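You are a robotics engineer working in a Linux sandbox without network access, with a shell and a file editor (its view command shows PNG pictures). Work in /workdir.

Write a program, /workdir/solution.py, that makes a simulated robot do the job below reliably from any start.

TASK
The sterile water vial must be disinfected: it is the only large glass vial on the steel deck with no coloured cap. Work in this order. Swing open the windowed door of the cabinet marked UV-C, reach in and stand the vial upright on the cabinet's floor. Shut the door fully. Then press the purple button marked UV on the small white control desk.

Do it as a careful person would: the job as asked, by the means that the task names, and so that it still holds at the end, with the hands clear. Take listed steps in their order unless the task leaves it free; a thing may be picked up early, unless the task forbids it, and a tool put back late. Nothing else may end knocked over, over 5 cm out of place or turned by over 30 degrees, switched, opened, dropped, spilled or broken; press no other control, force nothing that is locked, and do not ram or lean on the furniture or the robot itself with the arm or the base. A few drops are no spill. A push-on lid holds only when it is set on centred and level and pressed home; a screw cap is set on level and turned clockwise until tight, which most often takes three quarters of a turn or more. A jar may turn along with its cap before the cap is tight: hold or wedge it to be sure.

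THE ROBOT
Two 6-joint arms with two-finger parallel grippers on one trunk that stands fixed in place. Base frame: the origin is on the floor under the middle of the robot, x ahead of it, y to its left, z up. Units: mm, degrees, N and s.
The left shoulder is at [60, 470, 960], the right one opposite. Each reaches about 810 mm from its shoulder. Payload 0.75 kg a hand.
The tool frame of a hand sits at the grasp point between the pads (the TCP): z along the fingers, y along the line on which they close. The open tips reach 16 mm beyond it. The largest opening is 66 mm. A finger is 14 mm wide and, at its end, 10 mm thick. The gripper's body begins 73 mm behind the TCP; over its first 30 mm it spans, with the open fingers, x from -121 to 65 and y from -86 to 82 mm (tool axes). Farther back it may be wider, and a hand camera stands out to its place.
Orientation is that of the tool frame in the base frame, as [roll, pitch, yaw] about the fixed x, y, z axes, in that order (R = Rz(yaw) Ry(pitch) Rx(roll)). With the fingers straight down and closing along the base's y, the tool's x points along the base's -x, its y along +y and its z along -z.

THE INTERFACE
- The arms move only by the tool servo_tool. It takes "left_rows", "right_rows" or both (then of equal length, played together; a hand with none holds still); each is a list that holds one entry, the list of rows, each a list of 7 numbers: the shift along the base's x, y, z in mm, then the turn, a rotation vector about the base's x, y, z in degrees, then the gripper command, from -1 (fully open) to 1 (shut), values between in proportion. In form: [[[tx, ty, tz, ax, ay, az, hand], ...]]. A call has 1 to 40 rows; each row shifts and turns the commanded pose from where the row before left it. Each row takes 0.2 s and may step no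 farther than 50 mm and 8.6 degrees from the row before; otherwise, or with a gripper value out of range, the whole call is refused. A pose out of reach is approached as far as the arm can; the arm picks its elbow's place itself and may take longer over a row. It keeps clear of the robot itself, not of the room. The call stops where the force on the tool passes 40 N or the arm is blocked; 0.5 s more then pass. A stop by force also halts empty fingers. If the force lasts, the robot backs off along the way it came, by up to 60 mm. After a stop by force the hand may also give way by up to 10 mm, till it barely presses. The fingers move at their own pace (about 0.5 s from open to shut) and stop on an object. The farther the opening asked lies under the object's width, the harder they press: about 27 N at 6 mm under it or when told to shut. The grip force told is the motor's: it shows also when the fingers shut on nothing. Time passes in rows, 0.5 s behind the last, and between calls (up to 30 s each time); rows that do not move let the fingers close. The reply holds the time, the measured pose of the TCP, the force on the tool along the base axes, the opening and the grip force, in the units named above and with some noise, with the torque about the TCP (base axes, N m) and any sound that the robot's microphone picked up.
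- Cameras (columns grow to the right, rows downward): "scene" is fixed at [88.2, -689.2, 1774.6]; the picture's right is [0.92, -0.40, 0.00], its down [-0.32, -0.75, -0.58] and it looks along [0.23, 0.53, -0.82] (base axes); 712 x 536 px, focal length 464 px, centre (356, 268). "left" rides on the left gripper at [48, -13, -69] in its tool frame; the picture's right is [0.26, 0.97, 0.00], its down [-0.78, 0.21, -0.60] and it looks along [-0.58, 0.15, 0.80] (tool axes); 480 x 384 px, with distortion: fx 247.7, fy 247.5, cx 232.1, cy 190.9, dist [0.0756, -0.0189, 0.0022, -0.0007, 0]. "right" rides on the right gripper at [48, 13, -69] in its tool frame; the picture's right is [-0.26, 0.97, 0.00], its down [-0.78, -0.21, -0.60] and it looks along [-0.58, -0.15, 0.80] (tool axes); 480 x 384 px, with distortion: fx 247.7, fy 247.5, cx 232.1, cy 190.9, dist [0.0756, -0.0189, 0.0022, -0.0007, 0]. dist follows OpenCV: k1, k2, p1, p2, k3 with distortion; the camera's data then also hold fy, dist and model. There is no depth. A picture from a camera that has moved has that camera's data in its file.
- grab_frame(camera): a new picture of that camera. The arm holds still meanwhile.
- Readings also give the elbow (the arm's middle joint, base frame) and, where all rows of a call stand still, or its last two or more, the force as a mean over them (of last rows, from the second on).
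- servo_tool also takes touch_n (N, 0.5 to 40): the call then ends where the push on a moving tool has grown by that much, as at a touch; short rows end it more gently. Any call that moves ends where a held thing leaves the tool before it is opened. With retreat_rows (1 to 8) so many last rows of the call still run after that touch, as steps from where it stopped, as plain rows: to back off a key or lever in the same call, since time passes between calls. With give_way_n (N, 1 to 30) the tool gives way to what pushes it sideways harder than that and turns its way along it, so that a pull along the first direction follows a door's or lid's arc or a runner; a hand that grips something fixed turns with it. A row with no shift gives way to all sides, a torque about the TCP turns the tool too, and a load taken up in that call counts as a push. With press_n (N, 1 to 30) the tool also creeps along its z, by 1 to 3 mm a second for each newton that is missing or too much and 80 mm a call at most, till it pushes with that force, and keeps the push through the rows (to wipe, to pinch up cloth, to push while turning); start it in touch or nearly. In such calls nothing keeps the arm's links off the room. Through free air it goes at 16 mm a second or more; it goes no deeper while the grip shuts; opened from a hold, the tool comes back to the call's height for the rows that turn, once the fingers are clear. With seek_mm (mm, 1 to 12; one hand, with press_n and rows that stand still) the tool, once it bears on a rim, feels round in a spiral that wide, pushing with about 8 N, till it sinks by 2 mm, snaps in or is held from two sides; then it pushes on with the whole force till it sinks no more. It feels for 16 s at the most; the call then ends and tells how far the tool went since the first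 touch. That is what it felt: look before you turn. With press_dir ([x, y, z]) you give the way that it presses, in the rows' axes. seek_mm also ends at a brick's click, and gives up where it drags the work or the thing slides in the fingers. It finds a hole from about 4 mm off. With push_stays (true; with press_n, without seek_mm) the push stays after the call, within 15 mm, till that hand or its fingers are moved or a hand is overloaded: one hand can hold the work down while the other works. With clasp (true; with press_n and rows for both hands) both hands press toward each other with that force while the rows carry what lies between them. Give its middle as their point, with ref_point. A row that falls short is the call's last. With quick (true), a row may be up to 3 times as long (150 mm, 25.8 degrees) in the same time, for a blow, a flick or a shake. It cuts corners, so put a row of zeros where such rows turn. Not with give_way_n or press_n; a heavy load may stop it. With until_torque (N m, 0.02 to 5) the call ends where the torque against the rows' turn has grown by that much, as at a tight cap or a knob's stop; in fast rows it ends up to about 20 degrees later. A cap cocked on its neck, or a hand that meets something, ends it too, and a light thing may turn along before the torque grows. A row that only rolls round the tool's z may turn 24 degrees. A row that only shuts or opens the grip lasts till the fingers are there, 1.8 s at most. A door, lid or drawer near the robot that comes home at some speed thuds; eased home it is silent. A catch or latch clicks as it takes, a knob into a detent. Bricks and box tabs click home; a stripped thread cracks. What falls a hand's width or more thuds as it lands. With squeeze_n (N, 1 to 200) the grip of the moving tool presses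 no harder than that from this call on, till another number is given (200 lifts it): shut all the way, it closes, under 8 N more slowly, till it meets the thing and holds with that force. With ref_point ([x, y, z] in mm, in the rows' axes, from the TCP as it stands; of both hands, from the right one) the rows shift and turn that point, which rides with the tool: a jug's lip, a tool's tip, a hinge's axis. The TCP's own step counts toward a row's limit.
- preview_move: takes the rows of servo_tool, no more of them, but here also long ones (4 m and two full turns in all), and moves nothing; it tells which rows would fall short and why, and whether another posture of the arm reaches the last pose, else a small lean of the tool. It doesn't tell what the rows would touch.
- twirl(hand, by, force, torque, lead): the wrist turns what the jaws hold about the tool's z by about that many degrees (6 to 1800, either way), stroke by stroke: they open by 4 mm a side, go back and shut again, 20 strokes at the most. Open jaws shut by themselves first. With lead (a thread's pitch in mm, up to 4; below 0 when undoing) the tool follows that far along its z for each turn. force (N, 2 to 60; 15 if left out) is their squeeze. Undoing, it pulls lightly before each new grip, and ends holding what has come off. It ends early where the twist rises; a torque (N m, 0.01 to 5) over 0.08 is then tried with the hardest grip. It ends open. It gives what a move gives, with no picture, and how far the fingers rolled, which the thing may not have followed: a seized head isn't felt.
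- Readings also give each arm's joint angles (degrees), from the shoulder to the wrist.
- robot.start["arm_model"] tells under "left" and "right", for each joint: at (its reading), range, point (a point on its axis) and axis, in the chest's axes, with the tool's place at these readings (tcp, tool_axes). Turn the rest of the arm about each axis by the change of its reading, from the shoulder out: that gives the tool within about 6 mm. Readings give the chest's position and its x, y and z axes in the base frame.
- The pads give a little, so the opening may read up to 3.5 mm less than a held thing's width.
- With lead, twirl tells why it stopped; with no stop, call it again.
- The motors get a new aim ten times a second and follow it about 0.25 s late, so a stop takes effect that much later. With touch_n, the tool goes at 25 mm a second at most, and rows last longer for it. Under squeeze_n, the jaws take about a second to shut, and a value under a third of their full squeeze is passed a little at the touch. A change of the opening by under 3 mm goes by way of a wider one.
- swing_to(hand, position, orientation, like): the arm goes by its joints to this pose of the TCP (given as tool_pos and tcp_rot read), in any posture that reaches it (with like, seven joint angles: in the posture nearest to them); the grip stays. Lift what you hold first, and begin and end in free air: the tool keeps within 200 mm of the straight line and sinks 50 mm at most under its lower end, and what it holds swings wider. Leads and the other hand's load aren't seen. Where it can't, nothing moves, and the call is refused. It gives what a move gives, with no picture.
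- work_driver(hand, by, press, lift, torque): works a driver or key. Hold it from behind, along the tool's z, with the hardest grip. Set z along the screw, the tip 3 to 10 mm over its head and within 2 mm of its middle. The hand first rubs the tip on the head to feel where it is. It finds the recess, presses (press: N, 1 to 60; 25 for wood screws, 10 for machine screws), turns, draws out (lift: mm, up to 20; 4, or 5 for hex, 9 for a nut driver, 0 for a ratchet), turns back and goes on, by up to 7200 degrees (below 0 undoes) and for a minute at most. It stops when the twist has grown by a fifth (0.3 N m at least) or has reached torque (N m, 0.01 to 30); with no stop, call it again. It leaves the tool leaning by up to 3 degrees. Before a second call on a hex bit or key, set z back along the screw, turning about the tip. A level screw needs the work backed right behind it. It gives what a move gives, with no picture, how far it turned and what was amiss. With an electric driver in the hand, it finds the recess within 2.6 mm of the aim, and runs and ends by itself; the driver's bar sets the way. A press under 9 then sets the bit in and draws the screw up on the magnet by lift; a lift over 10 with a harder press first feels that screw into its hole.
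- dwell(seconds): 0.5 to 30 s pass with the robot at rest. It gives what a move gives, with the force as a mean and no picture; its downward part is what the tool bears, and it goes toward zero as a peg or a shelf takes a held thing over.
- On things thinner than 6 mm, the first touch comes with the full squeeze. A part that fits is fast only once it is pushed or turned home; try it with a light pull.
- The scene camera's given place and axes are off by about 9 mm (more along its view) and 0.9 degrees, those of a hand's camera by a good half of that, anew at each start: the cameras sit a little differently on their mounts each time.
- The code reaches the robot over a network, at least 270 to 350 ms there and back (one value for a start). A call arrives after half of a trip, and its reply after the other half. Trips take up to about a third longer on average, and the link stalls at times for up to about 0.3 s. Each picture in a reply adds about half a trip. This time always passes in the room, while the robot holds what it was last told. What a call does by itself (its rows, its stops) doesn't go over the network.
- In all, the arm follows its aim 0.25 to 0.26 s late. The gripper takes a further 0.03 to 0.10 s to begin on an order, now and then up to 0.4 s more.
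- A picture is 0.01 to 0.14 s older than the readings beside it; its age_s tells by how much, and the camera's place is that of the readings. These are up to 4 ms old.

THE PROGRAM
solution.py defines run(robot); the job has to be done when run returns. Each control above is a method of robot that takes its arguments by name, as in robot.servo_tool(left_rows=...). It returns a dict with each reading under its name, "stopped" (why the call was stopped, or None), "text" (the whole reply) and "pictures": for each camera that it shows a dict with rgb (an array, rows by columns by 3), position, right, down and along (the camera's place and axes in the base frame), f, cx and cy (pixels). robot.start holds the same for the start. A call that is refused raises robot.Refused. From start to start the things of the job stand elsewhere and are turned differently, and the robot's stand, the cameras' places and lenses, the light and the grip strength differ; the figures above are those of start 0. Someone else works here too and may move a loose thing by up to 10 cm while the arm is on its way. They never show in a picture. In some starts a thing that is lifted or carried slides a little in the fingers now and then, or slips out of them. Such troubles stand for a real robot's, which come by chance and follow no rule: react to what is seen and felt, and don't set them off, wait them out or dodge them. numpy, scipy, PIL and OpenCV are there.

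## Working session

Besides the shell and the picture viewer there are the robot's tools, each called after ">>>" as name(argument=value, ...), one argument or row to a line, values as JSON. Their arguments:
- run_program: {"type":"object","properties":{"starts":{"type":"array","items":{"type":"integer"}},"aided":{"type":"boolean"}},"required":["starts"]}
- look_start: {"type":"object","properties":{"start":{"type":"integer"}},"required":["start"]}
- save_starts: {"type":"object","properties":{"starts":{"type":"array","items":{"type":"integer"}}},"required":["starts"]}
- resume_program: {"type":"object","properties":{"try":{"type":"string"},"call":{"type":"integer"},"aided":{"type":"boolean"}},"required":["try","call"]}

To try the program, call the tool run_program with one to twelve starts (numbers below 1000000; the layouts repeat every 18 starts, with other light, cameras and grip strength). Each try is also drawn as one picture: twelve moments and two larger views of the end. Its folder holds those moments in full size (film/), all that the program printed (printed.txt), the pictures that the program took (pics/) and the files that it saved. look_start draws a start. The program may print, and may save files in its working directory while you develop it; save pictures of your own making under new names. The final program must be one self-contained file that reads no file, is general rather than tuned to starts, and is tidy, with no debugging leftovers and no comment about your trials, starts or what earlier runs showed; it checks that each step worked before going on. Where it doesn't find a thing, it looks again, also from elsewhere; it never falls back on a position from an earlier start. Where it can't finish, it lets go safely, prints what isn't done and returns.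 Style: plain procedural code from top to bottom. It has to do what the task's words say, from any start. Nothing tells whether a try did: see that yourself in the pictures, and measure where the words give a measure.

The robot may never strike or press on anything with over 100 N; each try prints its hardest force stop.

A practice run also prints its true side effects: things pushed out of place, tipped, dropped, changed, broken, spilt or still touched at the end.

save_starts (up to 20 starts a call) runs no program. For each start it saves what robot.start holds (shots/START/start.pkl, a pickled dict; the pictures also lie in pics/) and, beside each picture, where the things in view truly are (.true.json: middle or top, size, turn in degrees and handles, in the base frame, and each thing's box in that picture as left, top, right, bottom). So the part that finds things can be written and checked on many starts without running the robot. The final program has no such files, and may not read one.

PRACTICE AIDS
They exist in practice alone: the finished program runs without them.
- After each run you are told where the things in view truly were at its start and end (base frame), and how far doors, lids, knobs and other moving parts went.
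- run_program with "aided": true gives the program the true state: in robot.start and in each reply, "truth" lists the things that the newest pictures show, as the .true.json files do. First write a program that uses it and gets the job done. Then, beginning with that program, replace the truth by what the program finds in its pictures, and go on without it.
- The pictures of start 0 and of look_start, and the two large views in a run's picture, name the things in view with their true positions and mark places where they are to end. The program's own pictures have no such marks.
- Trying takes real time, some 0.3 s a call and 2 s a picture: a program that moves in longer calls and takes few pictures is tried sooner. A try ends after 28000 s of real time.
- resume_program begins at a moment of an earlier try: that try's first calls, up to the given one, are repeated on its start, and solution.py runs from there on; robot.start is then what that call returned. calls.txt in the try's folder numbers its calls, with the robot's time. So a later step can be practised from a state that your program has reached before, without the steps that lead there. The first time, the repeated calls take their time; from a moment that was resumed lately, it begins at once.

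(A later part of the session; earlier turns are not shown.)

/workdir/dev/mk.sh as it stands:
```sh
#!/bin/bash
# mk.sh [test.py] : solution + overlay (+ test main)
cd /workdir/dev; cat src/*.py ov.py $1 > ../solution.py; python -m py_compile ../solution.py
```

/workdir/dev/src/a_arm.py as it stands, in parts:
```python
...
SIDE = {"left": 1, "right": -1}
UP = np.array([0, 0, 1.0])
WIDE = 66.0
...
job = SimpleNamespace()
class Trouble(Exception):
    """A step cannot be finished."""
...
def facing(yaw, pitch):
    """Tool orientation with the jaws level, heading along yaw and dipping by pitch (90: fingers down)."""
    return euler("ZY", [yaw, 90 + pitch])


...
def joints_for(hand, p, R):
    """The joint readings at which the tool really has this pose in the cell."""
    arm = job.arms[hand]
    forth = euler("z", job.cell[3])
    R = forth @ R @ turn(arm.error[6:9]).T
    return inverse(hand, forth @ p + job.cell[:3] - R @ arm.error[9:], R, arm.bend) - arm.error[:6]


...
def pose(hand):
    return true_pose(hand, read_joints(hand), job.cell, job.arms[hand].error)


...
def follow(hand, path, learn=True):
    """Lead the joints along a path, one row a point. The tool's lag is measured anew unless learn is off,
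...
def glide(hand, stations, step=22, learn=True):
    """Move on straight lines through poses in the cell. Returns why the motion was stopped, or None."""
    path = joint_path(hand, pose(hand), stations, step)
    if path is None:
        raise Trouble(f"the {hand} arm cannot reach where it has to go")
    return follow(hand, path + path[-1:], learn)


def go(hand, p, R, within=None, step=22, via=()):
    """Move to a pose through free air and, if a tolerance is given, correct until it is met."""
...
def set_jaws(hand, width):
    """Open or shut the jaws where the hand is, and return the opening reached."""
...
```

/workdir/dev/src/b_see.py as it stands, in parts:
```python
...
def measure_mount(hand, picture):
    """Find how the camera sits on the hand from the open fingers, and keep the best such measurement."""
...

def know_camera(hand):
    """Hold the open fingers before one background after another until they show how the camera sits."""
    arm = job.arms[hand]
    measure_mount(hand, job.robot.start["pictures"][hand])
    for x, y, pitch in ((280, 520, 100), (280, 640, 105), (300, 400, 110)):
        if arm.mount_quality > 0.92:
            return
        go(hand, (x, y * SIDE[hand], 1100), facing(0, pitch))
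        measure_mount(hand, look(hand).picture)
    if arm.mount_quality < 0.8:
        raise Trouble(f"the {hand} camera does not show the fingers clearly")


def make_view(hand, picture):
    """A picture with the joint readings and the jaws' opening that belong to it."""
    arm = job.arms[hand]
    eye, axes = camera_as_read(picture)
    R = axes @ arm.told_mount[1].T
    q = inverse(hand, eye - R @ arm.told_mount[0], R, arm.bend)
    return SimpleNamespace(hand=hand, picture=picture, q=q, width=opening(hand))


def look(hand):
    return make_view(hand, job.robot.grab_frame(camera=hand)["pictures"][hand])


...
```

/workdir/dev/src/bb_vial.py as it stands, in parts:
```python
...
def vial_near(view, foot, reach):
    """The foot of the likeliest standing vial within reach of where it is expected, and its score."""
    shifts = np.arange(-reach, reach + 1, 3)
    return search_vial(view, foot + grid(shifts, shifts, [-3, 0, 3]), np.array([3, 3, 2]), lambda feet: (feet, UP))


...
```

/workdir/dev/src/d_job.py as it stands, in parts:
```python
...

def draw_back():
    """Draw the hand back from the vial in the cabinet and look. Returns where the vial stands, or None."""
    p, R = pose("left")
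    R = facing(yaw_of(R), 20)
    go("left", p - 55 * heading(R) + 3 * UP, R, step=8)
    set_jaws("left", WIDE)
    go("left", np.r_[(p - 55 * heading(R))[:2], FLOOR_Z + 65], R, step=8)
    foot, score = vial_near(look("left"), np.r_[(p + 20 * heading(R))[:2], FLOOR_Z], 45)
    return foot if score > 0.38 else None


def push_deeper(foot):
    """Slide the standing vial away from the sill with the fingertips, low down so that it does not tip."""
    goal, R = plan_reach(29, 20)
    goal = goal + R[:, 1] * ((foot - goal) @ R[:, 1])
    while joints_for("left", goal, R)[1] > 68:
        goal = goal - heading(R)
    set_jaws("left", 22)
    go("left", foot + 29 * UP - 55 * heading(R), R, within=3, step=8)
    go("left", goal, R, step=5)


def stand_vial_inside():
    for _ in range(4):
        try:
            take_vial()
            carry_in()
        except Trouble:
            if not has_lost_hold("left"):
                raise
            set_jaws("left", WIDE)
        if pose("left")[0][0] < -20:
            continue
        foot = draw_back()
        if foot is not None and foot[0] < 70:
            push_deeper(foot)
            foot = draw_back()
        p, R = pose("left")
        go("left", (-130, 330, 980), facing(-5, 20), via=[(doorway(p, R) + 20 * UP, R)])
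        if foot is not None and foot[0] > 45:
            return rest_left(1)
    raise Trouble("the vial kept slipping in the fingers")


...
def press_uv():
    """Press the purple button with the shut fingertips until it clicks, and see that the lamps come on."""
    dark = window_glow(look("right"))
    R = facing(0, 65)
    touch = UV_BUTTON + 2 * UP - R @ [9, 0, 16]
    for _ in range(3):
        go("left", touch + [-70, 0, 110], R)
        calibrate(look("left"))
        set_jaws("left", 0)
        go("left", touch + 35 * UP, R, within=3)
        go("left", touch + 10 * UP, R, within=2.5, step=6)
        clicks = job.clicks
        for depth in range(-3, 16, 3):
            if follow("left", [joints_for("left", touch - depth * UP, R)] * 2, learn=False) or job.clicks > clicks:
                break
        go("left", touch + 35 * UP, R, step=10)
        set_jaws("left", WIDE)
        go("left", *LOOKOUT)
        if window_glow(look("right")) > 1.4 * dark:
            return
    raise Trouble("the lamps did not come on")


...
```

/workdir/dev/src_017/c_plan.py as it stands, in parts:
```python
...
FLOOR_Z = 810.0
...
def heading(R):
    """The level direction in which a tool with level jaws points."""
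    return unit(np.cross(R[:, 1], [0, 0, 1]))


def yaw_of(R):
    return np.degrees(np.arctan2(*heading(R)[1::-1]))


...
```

View /tmp/a.png

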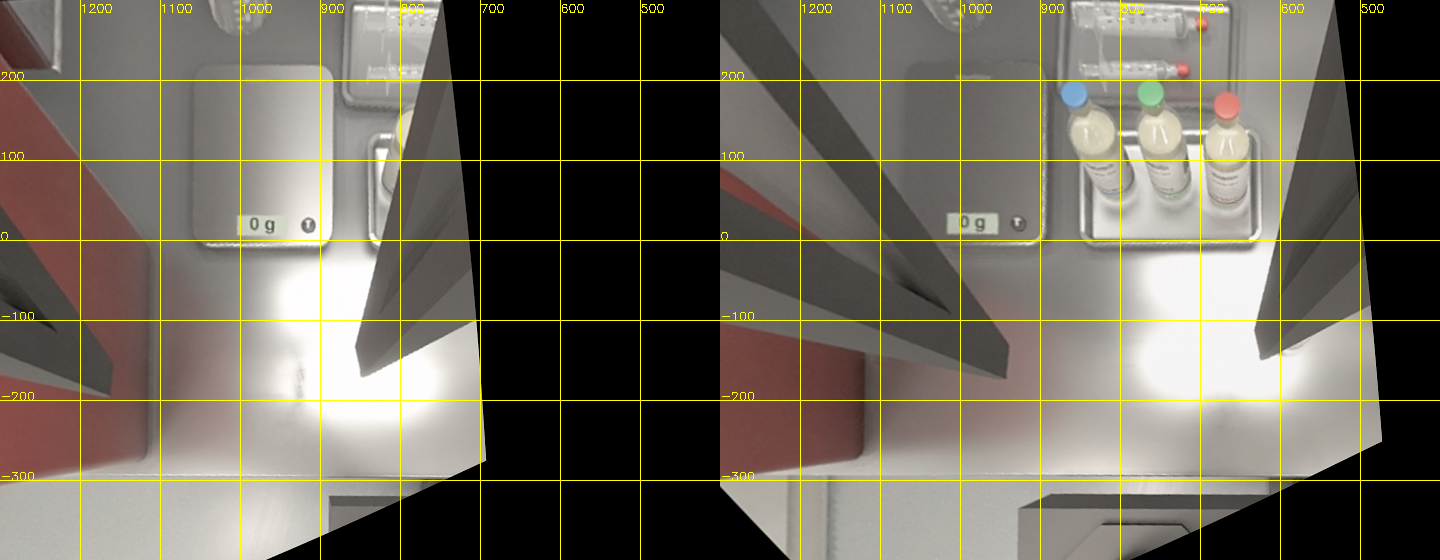

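```bash
cd /workdir/dev; python - <<'E'
s=open('src/b_see.py').read()
a=s.index('def know_camera');b=s.index('def make_view')
s=s[:a]+'''def know_camera(hand):
    """Hold the open fingers before one background after another until they show how the camera sits.
    The dark fingers stand out best where each pixel is taken at its brightest."""
    arm, picture = job.arms[hand], job.robot.start["pictures"][hand]
    measure_mount(hand, picture)
    for x, y, pitch in ((300, 400, 105), (300, 280, 110), (280, 460, 95)):
        if arm.mount_quality > 0.9:
            return
        go(hand, (x, y * SIDE[hand], 1100), facing(0, pitch))
        picture = dict(picture, rgb=np.maximum(picture["rgb"], look(hand).picture["rgb"]))
        measure_mount(hand, picture)
    if arm.mount_quality < 0.75:
        raise Trouble(f"the {hand} camera does not show the fingers clearly")


'''+s[b:]
open('src/b_see.py','w').write(s)
s=open('src/d_job.py').read()
a=s.index('def draw_back');b=s.index('def push_deeper')
s=s[:a]+'''def draw_back(lead):
    """Draw the hand back from the vial, which should stand in the cabinet this far ahead of it, and look.
    Returns where the vial stands, or None."""
    p, R = pose("left")
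    R = facing(yaw_of(R), 20)
    go("left", p - 55 * heading(R) + 3 * UP, R, step=8)
    set_jaws("left", WIDE)
    for back, reach in ((55, 15), (75, 15), (65, 48)):
        go("left", np.r_[(p - back * heading(R))[:2], FLOOR_Z + back + 10], R, step=8)
        foot, score = vial_near(look("left"), np.r_[(p + lead * heading(R))[:2], FLOOR_Z], reach)
        if score > 0.35:
            return foot
    return None


'''+s[b:]
s=s.replace('''        foot = draw_back()
        if foot is not None and foot[0] < 70:
            push_deeper(foot)
            foot = draw_back()''','''        foot = draw_back(job.grip[0])
        if foot is not None and foot[0] < 70:
            push_deeper(foot)
            foot = draw_back(35)''')
s=s.replace('''        for depth in range(-3, 16, 3):
            if follow("left", [joints_for("left", touch - depth * UP, R)] * 2, learn=False) or job.clicks > clicks:
                break
''','''        for depth in (10, 16, 22):
            if glide("left", [(touch - depth * UP, R)], 3, learn=False) or job.clicks > clicks:
                break
''')
open('src/d_job.py','w').write(s)
E
cd ..; grep -h -B1 -A3 'push_deeper<go' runs/021_start{22,502}/out.txt | sed 's/  */ /g' | cut -c1-130 | head -24; dev/mk.sh
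```

```text
79 143 stand_vial_inside<push_deeper<set_jaws l [-12. 211.6 875.7] [-18.7 20.3 -0.1] F [ 1 -2 -8] w 22.2 0.0 q [ 63 54 65 88 -41 -
80 146 stand_vial_inside<push_deeper<go l [ -2.7 209.1 849.6] [-18. 19.4 -1.2] F [-8 16 6] w 22.2 0.0 q [ 63 59 61 86 -42 -65] lag
81 147 stand_vial_inside<push_deeper<go l [ -5.1 213.7 836.7] [-17.9 20.1 0.5] F [1 0 4] w 22.2 0.1 q [ 63 60 62 84 -42 -64] lag [
82 148 stand_vial_inside<push_deeper<go l [ -5. 208.2 840.8] [-17.9 20. -0.1] F [-8 18 7] w 22.2 0.1 q [ 63 60 60 86 -42 -66] lag 
83 151 stand_vial_inside<push_deeper<go l [ 35.3 195.2 840.1] [-18.5 19.7 -0.4] F [-13 21 7] w 22.2 0.3 q [ 60 68 44 94 -38 -78] l
84 153 stand_vial_inside<draw_back<go l [-17.3 214.6 832. ] [-17.8 20.7 0.7] F [ 11 -20 -10] w 22.2 0.1 q [ 64 59 65 84 -42 -63] l
85 155 stand_vial_inside<draw_back<set_jaws l [-17.6 214.4 832.4] [-17.9 20.6 0.8] F [ 10 -19 -10] w 66.3 0.0 q [ 64 58 65 84 -42 
86 157 stand_vial_inside<draw_back<go l [-18.2 212. 872.3] [-18.4 20.3 0.4] F [ 5 -10 -9] w 66.3 0.0 q [ 64 54 66 88 -42 -68] lag 
--
79 158 stand_vial_inside<push_deeper<set_jaws l [ -8.8 211.4 875.3] [-15.3 20.2 -0. ] F [ 4 -5 -6] w 22.4 0.1 q [ 62 54 63 97 -45 
80 160 stand_vial_inside<push_deeper<go l [ -5.9 208.2 853.6] [-15.2 18.7 -1. ] F [-10 18 6] w 22.4 0.1 q [ 62 58 61 93 -46 -73] l
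81 162 stand_vial_inside<push_deeper<go l [ -6.3 214.1 836.1] [-14.5 20.5 0.6] F [ 0 -4 4] w 22.4 0.0 q [ 62 59 61 94 -46 -74] lag
82 163 stand_vial_inside<push_deeper<go l [ -6.5 212.7 836.3] [-15.1 20.6 0.2] F [-3 4 -4] w 22.4 0.1 q [ 62 59 61 94 -45 -73] lag
83 164 stand_vial_inside<push_deeper<go l [ -5.7 209.8 842.4] [-15.1 19.5 -0.2] F [ 1 2 -6] w 22.4 0.0 q [ 62 59 61 93 -45 -73] la
84 167 stand_vial_inside<push_deeper<go l [ 39.8 196.8 847.1] [-15.3 19.8 -0.3] F [-14 21 7] w 22.4 0.4 q [ 58 67 43 103 -42 -88] 
85 170 stand_vial_inside<draw_back<go l [-13.2 214.1 837.9] [-14.9 20.7 0.5] F [ 12 -20 -10] w 22.3 0.1 q [ 62 58 63 94 -46 -73] l
86 172 stand_vial_inside<draw_back<set_jaws l [-13.1 214.4 838.9] [-14.8 20.5 0.7] F [ 11 -18 -10] w 65.7 0.0 q [ 62 58 63 93 -46 
87 174 stand_vial_inside<draw_back<go l [-14.2 211.6 875.5] [-15.2 20.1 0.4] F [ 11 -20 -9] w 65.7 0.0 q [ 63 54 64 96 -46 -77] la
```

>>> run_program(
  starts=[90001,90002,90003,90004,90005,90006,90007,90008,90009,90010],
  aided=true,
)

```text
start 90001: the program ran to its end; ended at 207 s after 97 calls; force stops 0; side effects: none; picture: runs/022_start90001/film.png
truly, at the start (base frame, mm): ultraviolet cabinet door middle [500.0, 15.0, 930.0], turned to 0.0 degrees (shut 0.0, open 120.0); sterile water vial middle [277.0, 303.0, 833.0], turned 104.0 degrees; ultraviolet start button middle [511.0, 286.0, 822.0], slid to -0.0 (shut 0.0, open 4.0); label print button middle [511.0, 246.0, 822.0], slid to -0.0 (shut 0.0, open 4.0); carousel index button middle [511.0, 327.0, 822.0], slid to -0.0 (shut 0.0, open 4.0); right mixer button middle [511.0, 368.0, 822.0], slid to -0.0 (shut 0.0, open 4.0); mix time dial middle [573.0, 310.0, 828.0], turned to -60.0 degrees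 (shut -60.0, open 60.0); left mixer button middle [511.0, 409.0, 822.0], slid to -0.0 (shut 0.0, open 4.0); spray bottle trigger middle [695.0, 310.0, 960.0], turned to -0.0 degrees (shut 0.0, open 20.0); cell power switch middle [583.0, 400.0, 838.0], turned to 22.0 degrees (shut -22.0, open 22.0)
truly, at the end (base frame, mm): ultraviolet cabinet door middle [500.0, 15.0, 930.0], turned to 0.0 degrees (shut 0.0, open 120.0); ultraviolet start button middle [511.0, 286.0, 822.0], slid to -0.0 (shut 0.0, open 4.0); carousel index button middle [511.0, 327.0, 822.0], slid to -0.0 (shut 0.0, open 4.0); label print button middle [511.0, 246.0, 822.0], slid to -0.0 (shut 0.0, open 4.0); right mixer button middle [511.0, 368.0, 822.0], slid to -0.0 (shut 0.0, open 4.0); left mixer button middle [511.0, 409.0, 822.0], slid to -0.0 (shut 0.0, open 4.0); mix time dial middle [573.0, 310.0, 828.0], turned to -60.0 degrees (shut -60.0, open 60.0); cell power switch middle [583.0, 400.0, 838.0], turned to 22.0 degrees (shut -22.0, open 22.0); flip cap middle [553.0, 532.0, 893.0], turned -96.0 degrees; spray bottle trigger middle [695.0, 310.0, 960.0], turned to -0.0 degrees (shut 0.0, open 20.0); large meropenem vial middle [553.0, 532.0, 837.0], turned -96.0 degrees; flip cap middle [564.0, 600.0, 893.0], turned -111.0 degrees
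truly, parts that move: ultraviolet cabinet door turns from 0 (shut) to 120 (open) degrees: 0 at the start, 0 to 81.2 on the way, 0 at the end; ultraviolet start button slides from 0 (shut) to 4 (open) mm: -0 at the start, -0 to 4 on the way, -0 at the end; label print button slides from 0 (shut) to 4 (open) mm: -0 at the start, -0 to -0 on the way, -0 at the end; carousel index button slides from 0 (shut) to 4 (open) mm: -0 at the start, -0 to -0 on the way, -0 at the end; right mixer button slides from 0 (shut) to 4 (open) mm: -0 at the start, -0 to -0 on the way, -0 at the end; mix time dial turns from -60 (shut) to 60 (open) degrees: -60 at the start, -60 to -60 on the way, -60 at the end; left mixer button slides from 0 (shut) to 4 (open) mm: -0 at the start, -0 to -0 on the way, -0 at the end; spray bottle trigger turns from 0 (shut) to 20 (open) degrees: -0 at the start, -0 to -0 on the way, -0 at the end
The vial stands in the cabinet, the door is shut and the UV lamps are on.

start 90002: the program ran to its end; ended at 210 s after 105 calls; force stops 0; side effects: none; picture: runs/022_start90002/film.png
truly, at the start (base frame, mm): ultraviolet cabinet door middle [550.0, -85.0, 930.0], turned to 0.0 degrees (shut 0.0, open 120.0); sterile water vial middle [439.0, 251.0, 833.0], turned 93.0 degrees; ultraviolet start button middle [561.0, 186.0, 822.0], slid to -0.0 (shut 0.0, open 4.0); label print button middle [561.0, 146.0, 822.0], slid to -0.0 (shut 0.0, open 4.0); carousel index button middle [561.0, 227.0, 822.0], slid to -0.0 (shut 0.0, open 4.0); right mixer button middle [561.0, 268.0, 822.0], slid to -0.0 (shut 0.0, open 4.0); left mixer button middle [561.0, 309.0, 822.0], slid to -0.0 (shut 0.0, open 4.0); mix time dial middle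 [623.0, 210.0, 828.0], turned to -60.0 degrees (shut -60.0, open 60.0); cell power switch middle [633.0, 300.0, 838.0], turned to 22.0 degrees (shut -22.0, open 22.0); right cell drawer middle [391.0, 80.0, 635.0], slid to 0.0 (shut 0.0, open 360.0); spray bottle trigger middle [745.0, 210.0, 960.0], turned to -0.0 degrees (shut 0.0, open 20.0); flip cap middle [603.0, 432.0, 893.0], turned -96.0 degrees
truly, at the end (base frame, mm): ultraviolet cabinet door middle [550.0, -85.0, 930.0], turned to -0.0 degrees (shut 0.0, open 120.0); ultraviolet start button middle [561.0, 186.0, 822.0], slid to -0.0 (shut 0.0, open 4.0); carousel index button middle [561.0, 227.0, 822.0], slid to -0.0 (shut 0.0, open 4.0); label print button middle [561.0, 146.0, 822.0], slid to -0.0 (shut 0.0, open 4.0); right mixer button middle [561.0, 268.0, 822.0], slid to -0.0 (shut 0.0, open 4.0); left mixer button middle [561.0, 309.0, 822.0], slid to -0.0 (shut 0.0, open 4.0); mix time dial middle [623.0, 210.0, 828.0], turned to -60.0 degrees (shut -60.0, open 60.0); cell power switch middle [633.0, 300.0, 838.0], turned to 22.0 degrees (shut -22.0, open 22.0); flip cap middle [603.0, 432.0, 893.0], turned -96.0 degrees; spray bottle trigger middle [745.0, 210.0, 960.0], turned to -0.0 degrees (shut 0.0, open 20.0); large meropenem vial middle [603.0, 432.0, 837.0], turned -96.0 degrees; flip cap middle [614.0, 500.0, 893.0], turned -111.0 degrees
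truly, parts that move: ultraviolet cabinet door turns from 0 (shut) to 120 (open) degrees: 0 at the start, 0 to 79.4 on the way, -0 at the end; ultraviolet start button slides from 0 (shut) to 4 (open) mm: -0 at the start, -0 to 4 on the way, -0 at the end; label print button slides from 0 (shut) to 4 (open) mm: -0 at the start, -0 to -0 on the way, -0 at the end; carousel index button slides from 0 (shut) to 4 (open) mm: -0 at the start, -0 to -0 on the way, -0 at the end; right mixer button slides from 0 (shut) to 4 (open) mm: -0 at the start, -0 to -0 on the way, -0 at the end; left mixer button slides from 0 (shut) to 4 (open) mm: -0 at the start, -0 to -0 on the way, -0 at the end; mix time dial turns from -60 (shut) to 60 (open) degrees: -60 at the start, -60 to -60 on the way, -60 at the end; cell power switch turns from -22 (shut) to 22 (open) degrees: 22 at the start, 22 to 22 on the way, 22 at the end
The vial stands in the cabinet, the door is shut and the UV lamps are on.

start 90003: the program ran to its end; ended at 201 s after 104 calls; force stops 0; side effects: none; picture: runs/022_start90003/film.png
truly, at the start (base frame, mm): ultraviolet cabinet door middle [500.0, 15.0, 930.0], turned to 0.0 degrees (shut 0.0, open 120.0); sterile water vial middle [376.0, 460.0, 833.0], turned 132.0 degrees; ultraviolet start button middle [511.0, 286.0, 822.0], slid to -0.0 (shut 0.0, open 4.0); carousel index button middle [511.0, 327.0, 822.0], slid to -0.0 (shut 0.0, open 4.0); right mixer button middle [511.0, 368.0, 822.0], slid to -0.0 (shut 0.0, open 4.0); left mixer button middle [511.0, 409.0, 822.0], slid to -0.0 (shut 0.0, open 4.0); label print button middle [511.0, 246.0, 822.0], slid to -0.0 (shut 0.0, open 4.0); mix time dial middle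 [573.0, 310.0, 828.0], turned to -60.0 degrees (shut -60.0, open 60.0); flip cap middle [553.0, 532.0, 893.0], turned -96.0 degrees; cell power switch middle [583.0, 400.0, 838.0], turned to 22.0 degrees (shut -22.0, open 22.0); spray bottle trigger middle [695.0, 310.0, 960.0], turned to -0.0 degrees (shut 0.0, open 20.0); large meropenem vial middle [553.0, 532.0, 837.0], turned -96.0 degrees; flip cap middle [564.0, 600.0, 893.0], turned -111.0 degrees; spray bottle middle [700.0, 280.0, 892.0], turned -80.0 degrees; large ampicillin vial middle [564.0, 600.0, 837.0], turned -111.0 degrees; flip cap middle [563.0, 668.0, 893.0], turned -89.0 degrees
truly, at the end (base frame, mm): ultraviolet cabinet door middle [500.0, 15.0, 930.0], turned to -0.0 degrees (shut 0.0, open 120.0); ultraviolet start button middle [511.0, 286.0, 822.0], slid to -0.0 (shut 0.0, open 4.0); carousel index button middle [511.0, 327.0, 822.0], slid to -0.0 (shut 0.0, open 4.0); label print button middle [511.0, 246.0, 822.0], slid to -0.0 (shut 0.0, open 4.0); right mixer button middle [511.0, 368.0, 822.0], slid to -0.0 (shut 0.0, open 4.0); left mixer button middle [511.0, 409.0, 822.0], slid to -0.0 (shut 0.0, open 4.0); mix time dial middle [573.0, 310.0, 828.0], turned to -60.0 degrees (shut -60.0, open 60.0); cell power switch middle [583.0, 400.0, 838.0], turned to 22.0 degrees (shut -22.0, open 22.0); flip cap middle [553.0, 532.0, 893.0], turned -96.0 degrees; spray bottle trigger middle [695.0, 310.0, 960.0], turned to -0.0 degrees (shut 0.0, open 20.0); large meropenem vial middle [553.0, 532.0, 837.0], turned -96.0 degrees; flip cap middle [564.0, 600.0, 893.0], turned -111.0 degrees
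truly, parts that move: ultraviolet cabinet door turns from 0 (shut) to 120 (open) degrees: 0 at the start, 0 to 80.6 on the way, -0 at the end; ultraviolet start button slides from 0 (shut) to 4 (open) mm: -0 at the start, -0 to 4 on the way, -0 at the end; carousel index button slides from 0 (shut) to 4 (open) mm: -0 at the start, -0 to -0 on the way, -0 at the end; right mixer button slides from 0 (shut) to 4 (open) mm: -0 at the start, -0 to -0 on the way, -0 at the end; left mixer button slides from 0 (shut) to 4 (open) mm: -0 at the start, -0 to -0 on the way, -0 at the end; label print button slides from 0 (shut) to 4 (open) mm: -0 at the start, -0 to -0 on the way, -0 at the end; mix time dial turns from -60 (shut) to 60 (open) degrees: -60 at the start, -60 to -60 on the way, -60 at the end; cell power switch turns from -22 (shut) to 22 (open) degrees: 22 at the start, 22 to 22 on the way, 22 at the end
The vial stands in the cabinet, the door is shut and the UV lamps are on.

start 90004: the program ran to its end; ended at 288 s after 154 calls; force stops 0; side effects: none; picture: runs/022_start90004/film.png
truly, at the start (base frame, mm): ultraviolet cabinet door middle [500.0, -135.0, 930.0], turned to 0.0 degrees (shut 0.0, open 120.0); sterile water vial middle [446.0, 241.0, 833.0], turned 21.0 degrees; ultraviolet start button middle [511.0, 136.0, 822.0], slid to -0.0 (shut 0.0, open 4.0); label print button middle [511.0, 96.0, 822.0], slid to -0.0 (shut 0.0, open 4.0); carousel index button middle [511.0, 177.0, 822.0], slid to -0.0 (shut 0.0, open 4.0); right mixer button middle [511.0, 218.0, 822.0], slid to -0.0 (shut 0.0, open 4.0); left mixer button middle [511.0, 259.0, 822.0], slid to -0.0 (shut 0.0, open 4.0); mix time dial middle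 [573.0, 160.0, 828.0], turned to -60.0 degrees (shut -60.0, open 60.0); cell power switch middle [583.0, 250.0, 838.0], turned to 22.0 degrees (shut -22.0, open 22.0); flip cap middle [553.0, 382.0, 893.0], turned -96.0 degrees
truly, at the end (base frame, mm): ultraviolet cabinet door middle [500.0, -135.0, 930.0], turned to -0.0 degrees (shut 0.0, open 120.0); ultraviolet start button middle [511.0, 136.0, 822.0], slid to -0.0 (shut 0.0, open 4.0); carousel index button middle [511.0, 177.0, 822.0], slid to -0.0 (shut 0.0, open 4.0); label print button middle [511.0, 96.0, 822.0], slid to -0.0 (shut 0.0, open 4.0); right mixer button middle [511.0, 218.0, 822.0], slid to -0.0 (shut 0.0, open 4.0); left mixer button middle [511.0, 259.0, 822.0], slid to -0.0 (shut 0.0, open 4.0); mix time dial middle [573.0, 160.0, 828.0], turned to -60.0 degrees (shut -60.0, open 60.0); cell power switch middle [583.0, 250.0, 838.0], turned to 22.0 degrees (shut -22.0, open 22.0); flip cap middle [553.0, 382.0, 893.0], turned -96.0 degrees; spray bottle trigger middle [695.0, 160.0, 960.0], turned to -0.0 degrees (shut 0.0, open 20.0); large meropenem vial middle [553.0, 382.0, 837.0], turned -96.0 degrees; flip cap middle [564.0, 450.0, 893.0], turned -111.0 degrees
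truly, parts that move: ultraviolet cabinet door turns from 0 (shut) to 120 (open) degrees: 0 at the start, 0 to 80 on the way, -0 at the end; ultraviolet start button slides from 0 (shut) to 4 (open) mm: -0 at the start, -0 to 4 on the way, -0 at the end; label print button slides from 0 (shut) to 4 (open) mm: -0 at the start, -0 to -0 on the way, -0 at the end; carousel index button slides from 0 (shut) to 4 (open) mm: -0 at the start, -0 to -0 on the way, -0 at the end; right mixer button slides from 0 (shut) to 4 (open) mm: -0 at the start, -0 to -0 on the way, -0 at the end; left mixer button slides from 0 (shut) to 4 (open) mm: -0 at the start, -0 to -0 on the way, -0 at the end; mix time dial turns from -60 (shut) to 60 (open) degrees: -60 at the start, -60 to -60 on the way, -60 at the end; cell power switch turns from -22 (shut) to 22 (open) degrees: 22 at the start, 22 to 22 on the way, 22 at the end
The vial stands in the cabinet, the door is shut and the UV lamps are on.

start 90005: the program ran to its end; ended at 192 s after 95 calls; force stops 0; side effects: none; picture: runs/022_start90005/film.png
truly, at the start (base frame, mm): ultraviolet cabinet door middle [500.0, -35.0, 930.0], turned to 0.0 degrees (shut 0.0, open 120.0); sterile water vial middle [337.0, 431.0, 833.0], turned -79.0 degrees; ultraviolet start button middle [511.0, 237.0, 822.0], slid to -0.0 (shut 0.0, open 4.0); label print button middle [511.0, 196.0, 822.0], slid to -0.0 (shut 0.0, open 4.0); carousel index button middle [511.0, 277.0, 822.0], slid to -0.0 (shut 0.0, open 4.0); right mixer button middle [511.0, 318.0, 822.0], slid to -0.0 (shut 0.0, open 4.0); mix time dial middle [573.0, 260.0, 828.0], turned to -60.0 degrees (shut -60.0, open 60.0); left mixer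 button middle [511.0, 359.0, 822.0], slid to -0.0 (shut 0.0, open 4.0); cell power switch middle [583.0, 350.0, 838.0], turned to 22.0 degrees (shut -22.0, open 22.0); spray bottle trigger middle [695.0, 260.0, 960.0], turned to -0.0 degrees (shut 0.0, open 20.0); flip cap middle [553.0, 482.0, 893.0], turned -96.0 degrees; spray bottle middle [700.0, 230.0, 892.0], turned -80.0 degrees; large meropenem vial middle [553.0, 482.0, 837.0], turned -96.0 degrees; right cell drawer middle [340.0, 130.0, 635.0], slid to 0.0 (shut 0.0, open 360.0)
truly, at the end (base frame, mm): ultraviolet cabinet door middle [500.0, -35.0, 930.0], turned to -0.0 degrees (shut 0.0, open 120.0); ultraviolet start button middle [511.0, 237.0, 822.0], slid to -0.0 (shut 0.0, open 4.0); carousel index button middle [511.0, 277.0, 822.0], slid to -0.0 (shut 0.0, open 4.0); label print button middle [511.0, 196.0, 822.0], slid to -0.0 (shut 0.0, open 4.0); right mixer button middle [511.0, 318.0, 822.0], slid to -0.0 (shut 0.0, open 4.0); left mixer button middle [511.0, 359.0, 822.0], slid to -0.0 (shut 0.0, open 4.0); mix time dial middle [573.0, 260.0, 828.0], turned to -60.0 degrees (shut -60.0, open 60.0); cell power switch middle [583.0, 350.0, 838.0], turned to 22.0 degrees (shut -22.0, open 22.0); flip cap middle [553.0, 482.0, 893.0], turned -96.0 degrees; spray bottle trigger middle [695.0, 260.0, 960.0], turned to -0.0 degrees (shut 0.0, open 20.0); large meropenem vial middle [553.0, 482.0, 837.0], turned -96.0 degrees; flip cap middle [564.0, 550.0, 893.0], turned -111.0 degrees
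truly, parts that move: ultraviolet cabinet door turns from 0 (shut) to 120 (open) degrees: 0 at the start, 0 to 80.8 on the way, -0 at the end; ultraviolet start button slides from 0 (shut) to 4 (open) mm: -0 at the start, -0 to 4 on the way, -0 at the end; label print button slides from 0 (shut) to 4 (open) mm: -0 at the start, -0 to -0 on the way, -0 at the end; carousel index button slides from 0 (shut) to 4 (open) mm: -0 at the start, -0 to -0 on the way, -0 at the end; right mixer button slides from 0 (shut) to 4 (open) mm: -0 at the start, -0 to -0 on the way, -0 at the end; mix time dial turns from -60 (shut) to 60 (open) degrees: -60 at the start, -60 to -60 on the way, -60 at the end; left mixer button slides from 0 (shut) to 4 (open) mm: -0 at the start, -0 to -0 on the way, -0 at the end; cell power switch turns from -22 (shut) to 22 (open) degrees: 22 at the start, 22 to 22 on the way, 22 at the end
The vial stands in the cabinet, the door is shut and the UV lamps are on.

start 90006: the program ran to its end; ended at 200 s after 99 calls; force stops 0; side effects: none; picture: runs/022_start90006/film.png
truly, at the start (base frame, mm): ultraviolet cabinet door middle [500.0, 15.0, 930.0], turned to 0.0 degrees (shut 0.0, open 120.0); sterile water vial middle [407.0, 402.0, 833.0], turned 118.0 degrees; ultraviolet start button middle [511.0, 287.0, 822.0], slid to -0.0 (shut 0.0, open 4.0); label print button middle [511.0, 246.0, 822.0], slid to -0.0 (shut 0.0, open 4.0); carousel index button middle [511.0, 327.0, 822.0], slid to -0.0 (shut 0.0, open 4.0); right mixer button middle [511.0, 368.0, 822.0], slid to -0.0 (shut 0.0, open 4.0); mix time dial middle [573.0, 310.0, 828.0], turned to -60.0 degrees (shut -60.0, open 60.0); left mixer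 button middle [511.0, 409.0, 822.0], slid to -0.0 (shut 0.0, open 4.0)
truly, at the end (base frame, mm): ultraviolet cabinet door middle [500.0, 15.0, 930.0], turned to 0.0 degrees (shut 0.0, open 120.0); ultraviolet start button middle [511.0, 287.0, 822.0], slid to -0.0 (shut 0.0, open 4.0); carousel index button middle [511.0, 327.0, 822.0], slid to -0.0 (shut 0.0, open 4.0); label print button middle [511.0, 246.0, 822.0], slid to -0.0 (shut 0.0, open 4.0); right mixer button middle [511.0, 368.0, 822.0], slid to -0.0 (shut 0.0, open 4.0); left mixer button middle [511.0, 409.0, 822.0], slid to -0.0 (shut 0.0, open 4.0); mix time dial middle [573.0, 310.0, 828.0], turned to -60.0 degrees (shut -60.0, open 60.0); cell power switch middle [583.0, 400.0, 838.0], turned to 22.0 degrees (shut -22.0, open 22.0); flip cap middle [553.0, 532.0, 893.0], turned -96.0 degrees; spray bottle trigger middle [695.0, 310.0, 960.0], turned to -0.0 degrees (shut 0.0, open 20.0); large meropenem vial middle [553.0, 532.0, 837.0], turned -96.0 degrees; flip cap middle [564.0, 600.0, 893.0], turned -111.0 degrees
truly, parts that move: ultraviolet cabinet door turns from 0 (shut) to 120 (open) degrees: 0 at the start, 0 to 81.5 on the way, 0 at the end; ultraviolet start button slides from 0 (shut) to 4 (open) mm: -0 at the start, -0 to 4 on the way, -0 at the end; label print button slides from 0 (shut) to 4 (open) mm: -0 at the start, -0 to -0 on the way, -0 at the end; carousel index button slides from 0 (shut) to 4 (open) mm: -0 at the start, -0 to -0 on the way, -0 at the end; right mixer button slides from 0 (shut) to 4 (open) mm: -0 at the start, -0 to -0 on the way, -0 at the end; mix time dial turns from -60 (shut) to 60 (open) degrees: -60 at the start, -60 to -60 on the way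, -60 at the end; left mixer button slides from 0 (shut) to 4 (open) mm: -0 at the start, -0 to -0 on the way, -0 at the end; cell power switch turns from -22 (shut) to 22 (open) degrees: 22 at the start, 22 to 22 on the way, 22 at the end
The vial stands in the cabinet, the door is shut and the UV lamps are on.

start 90007: the program ran to its end; ended at 192 s after 98 calls; force stops 0; side effects: none; picture: runs/022_start90007/film.png
truly, at the start (base frame, mm): ultraviolet cabinet door middle [500.0, -35.0, 930.0], turned to 0.0 degrees (shut 0.0, open 120.0); sterile water vial middle [418.0, 237.0, 833.0], turned 99.0 degrees; ultraviolet start button middle [511.0, 236.0, 822.0], slid to -0.0 (shut 0.0, open 4.0); label print button middle [511.0, 196.0, 822.0], slid to -0.0 (shut 0.0, open 4.0); carousel index button middle [511.0, 277.0, 822.0], slid to -0.0 (shut 0.0, open 4.0); right mixer button middle [511.0, 318.0, 822.0], slid to -0.0 (shut 0.0, open 4.0); mix time dial middle [573.0, 260.0, 828.0], turned to -60.0 degrees (shut -60.0, open 60.0); left mixer button middle [511.0, 359.0, 822.0], slid to -0.0 (shut 0.0, open 4.0); cell power switch middle [583.0, 350.0, 838.0], turned to 22.0 degrees (shut -22.0, open 22.0); spray bottle trigger middle [695.0, 260.0, 960.0], turned to -0.0 degrees (shut 0.0, open 20.0); right cell drawer middle [341.0, 130.0, 635.0], slid to 0.0 (shut 0.0, open 360.0); flip cap middle [553.0, 482.0, 893.0], turned -96.0 degrees; spray bottle middle [700.0, 230.0, 892.0], turned -80.0 degrees
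truly, at the end (base frame, mm): ultraviolet cabinet door middle [500.0, -35.0, 930.0], turned to -0.0 degrees (shut 0.0, open 120.0); ultraviolet start button middle [511.0, 236.0, 822.0], slid to -0.0 (shut 0.0, open 4.0); carousel index button middle [511.0, 277.0, 822.0], slid to -0.0 (shut 0.0, open 4.0); right mixer button middle [511.0, 318.0, 822.0], slid to -0.0 (shut 0.0, open 4.0); label print button middle [511.0, 196.0, 822.0], slid to -0.0 (shut 0.0, open 4.0); left mixer button middle [511.0, 359.0, 822.0], slid to -0.0 (shut 0.0, open 4.0); mix time dial middle [573.0, 260.0, 828.0], turned to -60.0 degrees (shut -60.0, open 60.0); cell power switch middle [583.0, 350.0, 838.0], turned to 22.0 degrees (shut -22.0, open 22.0); flip cap middle [553.0, 482.0, 893.0], turned -96.0 degrees; spray bottle trigger middle [695.0, 260.0, 960.0], turned to -0.0 degrees (shut 0.0, open 20.0); large meropenem vial middle [553.0, 482.0, 837.0], turned -96.0 degrees; flip cap middle [564.0, 550.0, 893.0], turned -111.0 degrees
truly, parts that move: ultraviolet cabinet door turns from 0 (shut) to 120 (open) degrees: 0 at the start, 0 to 80 on the way, -0 at the end; ultraviolet start button slides from 0 (shut) to 4 (open) mm: -0 at the start, -0 to 4 on the way, -0 at the end; label print button slides from 0 (shut) to 4 (open) mm: -0 at the start, -0 to -0 on the way, -0 at the end; carousel index button slides from 0 (shut) to 4 (open) mm: -0 at the start, -0 to -0 on the way, -0 at the end; right mixer button slides from 0 (shut) to 4 (open) mm: -0 at the start, -0 to -0 on the way, -0 at the end; mix time dial turns from -60 (shut) to 60 (open) degrees: -60 at the start, -60 to -60 on the way, -60 at the end; left mixer button slides from 0 (shut) to 4 (open) mm: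 -0 at the start, -0 to -0 on the way, -0 at the end; cell power switch turns from -22 (shut) to 22 (open) degrees: 22 at the start, 22 to 22 on the way, 22 at the end
The vial stands in the cabinet, the door is shut and the UV lamps are on.

start 90008: the program ran to its end; ended at 197 s after 97 calls; force stops 0; side effects: none; picture: runs/022_start90008/film.png
truly, at the start (base frame, mm): ultraviolet cabinet door middle [500.0, -35.0, 930.0], turned to 0.0 degrees (shut 0.0, open 120.0); sterile water vial middle [297.0, 225.0, 833.0], turned 67.0 degrees; ultraviolet start button middle [511.0, 236.0, 822.0], slid to -0.0 (shut 0.0, open 4.0); label print button middle [511.0, 196.0, 822.0], slid to -0.0 (shut 0.0, open 4.0); carousel index button middle [511.0, 277.0, 822.0], slid to -0.0 (shut 0.0, open 4.0); right mixer button middle [511.0, 318.0, 822.0], slid to -0.0 (shut 0.0, open 4.0); left mixer button middle [511.0, 359.0, 822.0], slid to -0.0 (shut 0.0, open 4.0); mix time dial middle [573.0, 260.0, 828.0], turned to -60.0 degrees (shut -60.0, open 60.0); cell power switch middle [583.0, 350.0, 838.0], turned to 22.0 degrees (shut -22.0, open 22.0); spray bottle trigger middle [695.0, 260.0, 960.0], turned to -0.0 degrees (shut 0.0, open 20.0); spray bottle middle [700.0, 230.0, 892.0], turned -80.0 degrees; large meropenem vial middle [553.0, 482.0, 837.0], turned -96.0 degrees; right cell drawer middle [341.0, 130.0, 635.0], slid to 0.0 (shut 0.0, open 360.0)
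truly, at the end (base frame, mm): ultraviolet cabinet door middle [500.0, -35.0, 930.0], turned to 0.0 degrees (shut 0.0, open 120.0); ultraviolet start button middle [511.0, 236.0, 822.0], slid to -0.0 (shut 0.0, open 4.0); carousel index button middle [511.0, 277.0, 822.0], slid to -0.0 (shut 0.0, open 4.0); label print button middle [511.0, 196.0, 822.0], slid to -0.0 (shut 0.0, open 4.0); right mixer button middle [511.0, 318.0, 822.0], slid to -0.0 (shut 0.0, open 4.0); left mixer button middle [511.0, 359.0, 822.0], slid to -0.0 (shut 0.0, open 4.0); mix time dial middle [573.0, 260.0, 828.0], turned to -60.0 degrees (shut -60.0, open 60.0); cell power switch middle [583.0, 350.0, 838.0], turned to 22.0 degrees (shut -22.0, open 22.0); flip cap middle [553.0, 482.0, 893.0], turned -96.0 degrees; spray bottle trigger middle [695.0, 260.0, 960.0], turned to -0.0 degrees (shut 0.0, open 20.0); large meropenem vial middle [553.0, 482.0, 837.0], turned -96.0 degrees; flip cap middle [564.0, 550.0, 893.0], turned -111.0 degrees
truly, parts that move: ultraviolet cabinet door turns from 0 (shut) to 120 (open) degrees: 0 at the start, 0 to 80.5 on the way, 0 at the end; ultraviolet start button slides from 0 (shut) to 4 (open) mm: -0 at the start, -0 to 4 on the way, -0 at the end; label print button slides from 0 (shut) to 4 (open) mm: -0 at the start, -0 to -0 on the way, -0 at the end; carousel index button slides from 0 (shut) to 4 (open) mm: -0 at the start, -0 to -0 on the way, -0 at the end; right mixer button slides from 0 (shut) to 4 (open) mm: -0 at the start, -0 to -0 on the way, -0 at the end; left mixer button slides from 0 (shut) to 4 (open) mm: -0 at the start, -0 to -0 on the way, -0 at the end; mix time dial turns from -60 (shut) to 60 (open) degrees: -60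 at the start, -60 to -60 on the way, -60 at the end; cell power switch turns from -22 (shut) to 22 (open) degrees: 22 at the start, 22 to 22 on the way, 22 at the end
The vial stands in the cabinet, the door is shut and the UV lamps are on.

start 90009: the program ran to its end; ended at 207 s after 107 calls; force stops 0; side effects: none; picture: runs/022_start90009/film.png
truly, at the start (base frame, mm): ultraviolet cabinet door middle [550.0, -85.0, 930.0], turned to 0.0 degrees (shut 0.0, open 120.0); sterile water vial middle [422.0, 336.0, 833.0], turned -135.0 degrees; ultraviolet start button middle [561.0, 186.0, 822.0], slid to -0.0 (shut 0.0, open 4.0); label print button middle [561.0, 146.0, 822.0], slid to -0.0 (shut 0.0, open 4.0); carousel index button middle [561.0, 227.0, 822.0], slid to -0.0 (shut 0.0, open 4.0); right mixer button middle [561.0, 268.0, 822.0], slid to -0.0 (shut 0.0, open 4.0); left mixer button middle [561.0, 309.0, 822.0], slid to -0.0 (shut 0.0, open 4.0)
truly, at the end (base frame, mm): ultraviolet cabinet door middle [550.0, -85.0, 930.0], turned to -0.0 degrees (shut 0.0, open 120.0); ultraviolet start button middle [561.0, 186.0, 822.0], slid to -0.0 (shut 0.0, open 4.0); carousel index button middle [561.0, 227.0, 822.0], slid to -0.0 (shut 0.0, open 4.0); label print button middle [561.0, 146.0, 822.0], slid to -0.0 (shut 0.0, open 4.0); right mixer button middle [561.0, 268.0, 822.0], slid to -0.0 (shut 0.0, open 4.0); left mixer button middle [561.0, 309.0, 822.0], slid to -0.0 (shut 0.0, open 4.0); mix time dial middle [623.0, 210.0, 828.0], turned to -60.0 degrees (shut -60.0, open 60.0); cell power switch middle [633.0, 300.0, 838.0], turned to 22.0 degrees (shut -22.0, open 22.0); flip cap middle [603.0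, 432.0, 893.0], turned -96.0 degrees; spray bottle trigger middle [745.0, 210.0, 960.0], turned to -0.0 degrees (shut 0.0, open 20.0); large meropenem vial middle [603.0, 432.0, 837.0], turned -96.0 degrees; flip cap middle [614.0, 500.0, 893.0], turned -111.0 degrees
truly, parts that move: ultraviolet cabinet door turns from 0 (shut) to 120 (open) degrees: 0 at the start, 0 to 80.6 on the way, -0 at the end; ultraviolet start button slides from 0 (shut) to 4 (open) mm: -0 at the start, -0 to 4 on the way, -0 at the end; label print button slides from 0 (shut) to 4 (open) mm: -0 at the start, -0 to -0 on the way, -0 at the end; carousel index button slides from 0 (shut) to 4 (open) mm: -0 at the start, -0 to -0 on the way, -0 at the end; right mixer button slides from 0 (shut) to 4 (open) mm: -0 at the start, -0 to -0 on the way, -0 at the end; left mixer button slides from 0 (shut) to 4 (open) mm: -0 at the start, -0 to -0 on the way, -0 at the end; mix time dial turns from -60 (shut) to 60 (open) degrees: -60 at the start, -60 to -60 on the way, -60 at the end; cell power switch turns from -22 (shut) to 22 (open) degrees: 22 at the start, 22 to 22 on the way, 22 at the end
The vial stands in the cabinet, the door is shut and the UV lamps are on.

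start 90010: the program ran to its end; ended at 213 s after 103 calls; force stops 0; side effects: none; picture: runs/022_start90010/film.png
truly, at the start (base frame, mm): ultraviolet cabinet door middle [500.0, -35.0, 930.0], turned to 0.0 degrees (shut 0.0, open 120.0); sterile water vial middle [301.0, 167.0, 833.0], turned -48.0 degrees; ultraviolet start button middle [511.0, 237.0, 822.0], slid to -0.0 (shut 0.0, open 4.0); label print button middle [511.0, 196.0, 822.0], slid to -0.0 (shut 0.0, open 4.0); carousel index button middle [511.0, 277.0, 822.0], slid to -0.0 (shut 0.0, open 4.0); right mixer button middle [511.0, 318.0, 822.0], slid to -0.0 (shut 0.0, open 4.0); left mixer button middle [511.0, 359.0, 822.0], slid to -0.0 (shut 0.0, open 4.0); mix time dial middle [573.0, 260.0, 828.0], turned to -60.0 degrees (shut -60.0, open 60.0); spray bottle trigger middle [695.0, 260.0, 960.0], turned to -0.0 degrees (shut 0.0, open 20.0); cell power switch middle [583.0, 350.0, 838.0], turned to 22.0 degrees (shut -22.0, open 22.0)
truly, at the end (base frame, mm): ultraviolet cabinet door middle [500.0, -35.0, 930.0], turned to -0.0 degrees (shut 0.0, open 120.0); ultraviolet start button middle [511.0, 237.0, 822.0], slid to -0.0 (shut 0.0, open 4.0); carousel index button middle [511.0, 277.0, 822.0], slid to -0.0 (shut 0.0, open 4.0); right mixer button middle [511.0, 318.0, 822.0], slid to -0.0 (shut 0.0, open 4.0); label print button middle [511.0, 196.0, 822.0], slid to -0.0 (shut 0.0, open 4.0); left mixer button middle [511.0, 359.0, 822.0], slid to -0.0 (shut 0.0, open 4.0); mix time dial middle [573.0, 260.0, 828.0], turned to -60.0 degrees (shut -60.0, open 60.0); cell power switch middle [583.0, 350.0, 838.0], turned to 22.0 degrees (shut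 -22.0, open 22.0); flip cap middle [553.0, 482.0, 893.0], turned -96.0 degrees; spray bottle trigger middle [695.0, 260.0, 960.0], turned to -0.0 degrees (shut 0.0, open 20.0); large meropenem vial middle [553.0, 482.0, 837.0], turned -96.0 degrees; flip cap middle [564.0, 550.0, 893.0], turned -111.0 degrees
truly, parts that move: ultraviolet cabinet door turns from 0 (shut) to 120 (open) degrees: 0 at the start, 0 to 80.6 on the way, -0 at the end; ultraviolet start button slides from 0 (shut) to 4 (open) mm: -0 at the start, -0 to 4 on the way, -0 at the end; label print button slides from 0 (shut) to 4 (open) mm: -0 at the start, -0 to -0 on the way, -0 at the end; carousel index button slides from 0 (shut) to 4 (open) mm: -0 at the start, -0 to -0 on the way, -0 at the end; right mixer button slides from 0 (shut) to 4 (open) mm: -0 at the start, -0 to -0 on the way, -0 at the end; left mixer button slides from 0 (shut) to 4 (open) mm: -0 at the start, -0 to -0 on the way, -0 at the end; mix time dial turns from -60 (shut) to 60 (open) degrees: -60 at the start, -60 to -60 on the way, -60 at the end; spray bottle trigger turns from 0 (shut) to 20 (open) degrees: -0 at the start, -0 to -0 on the way, -0 at the end
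The vial stands in the cabinet, the door is shut and the UV lamps are on.
```

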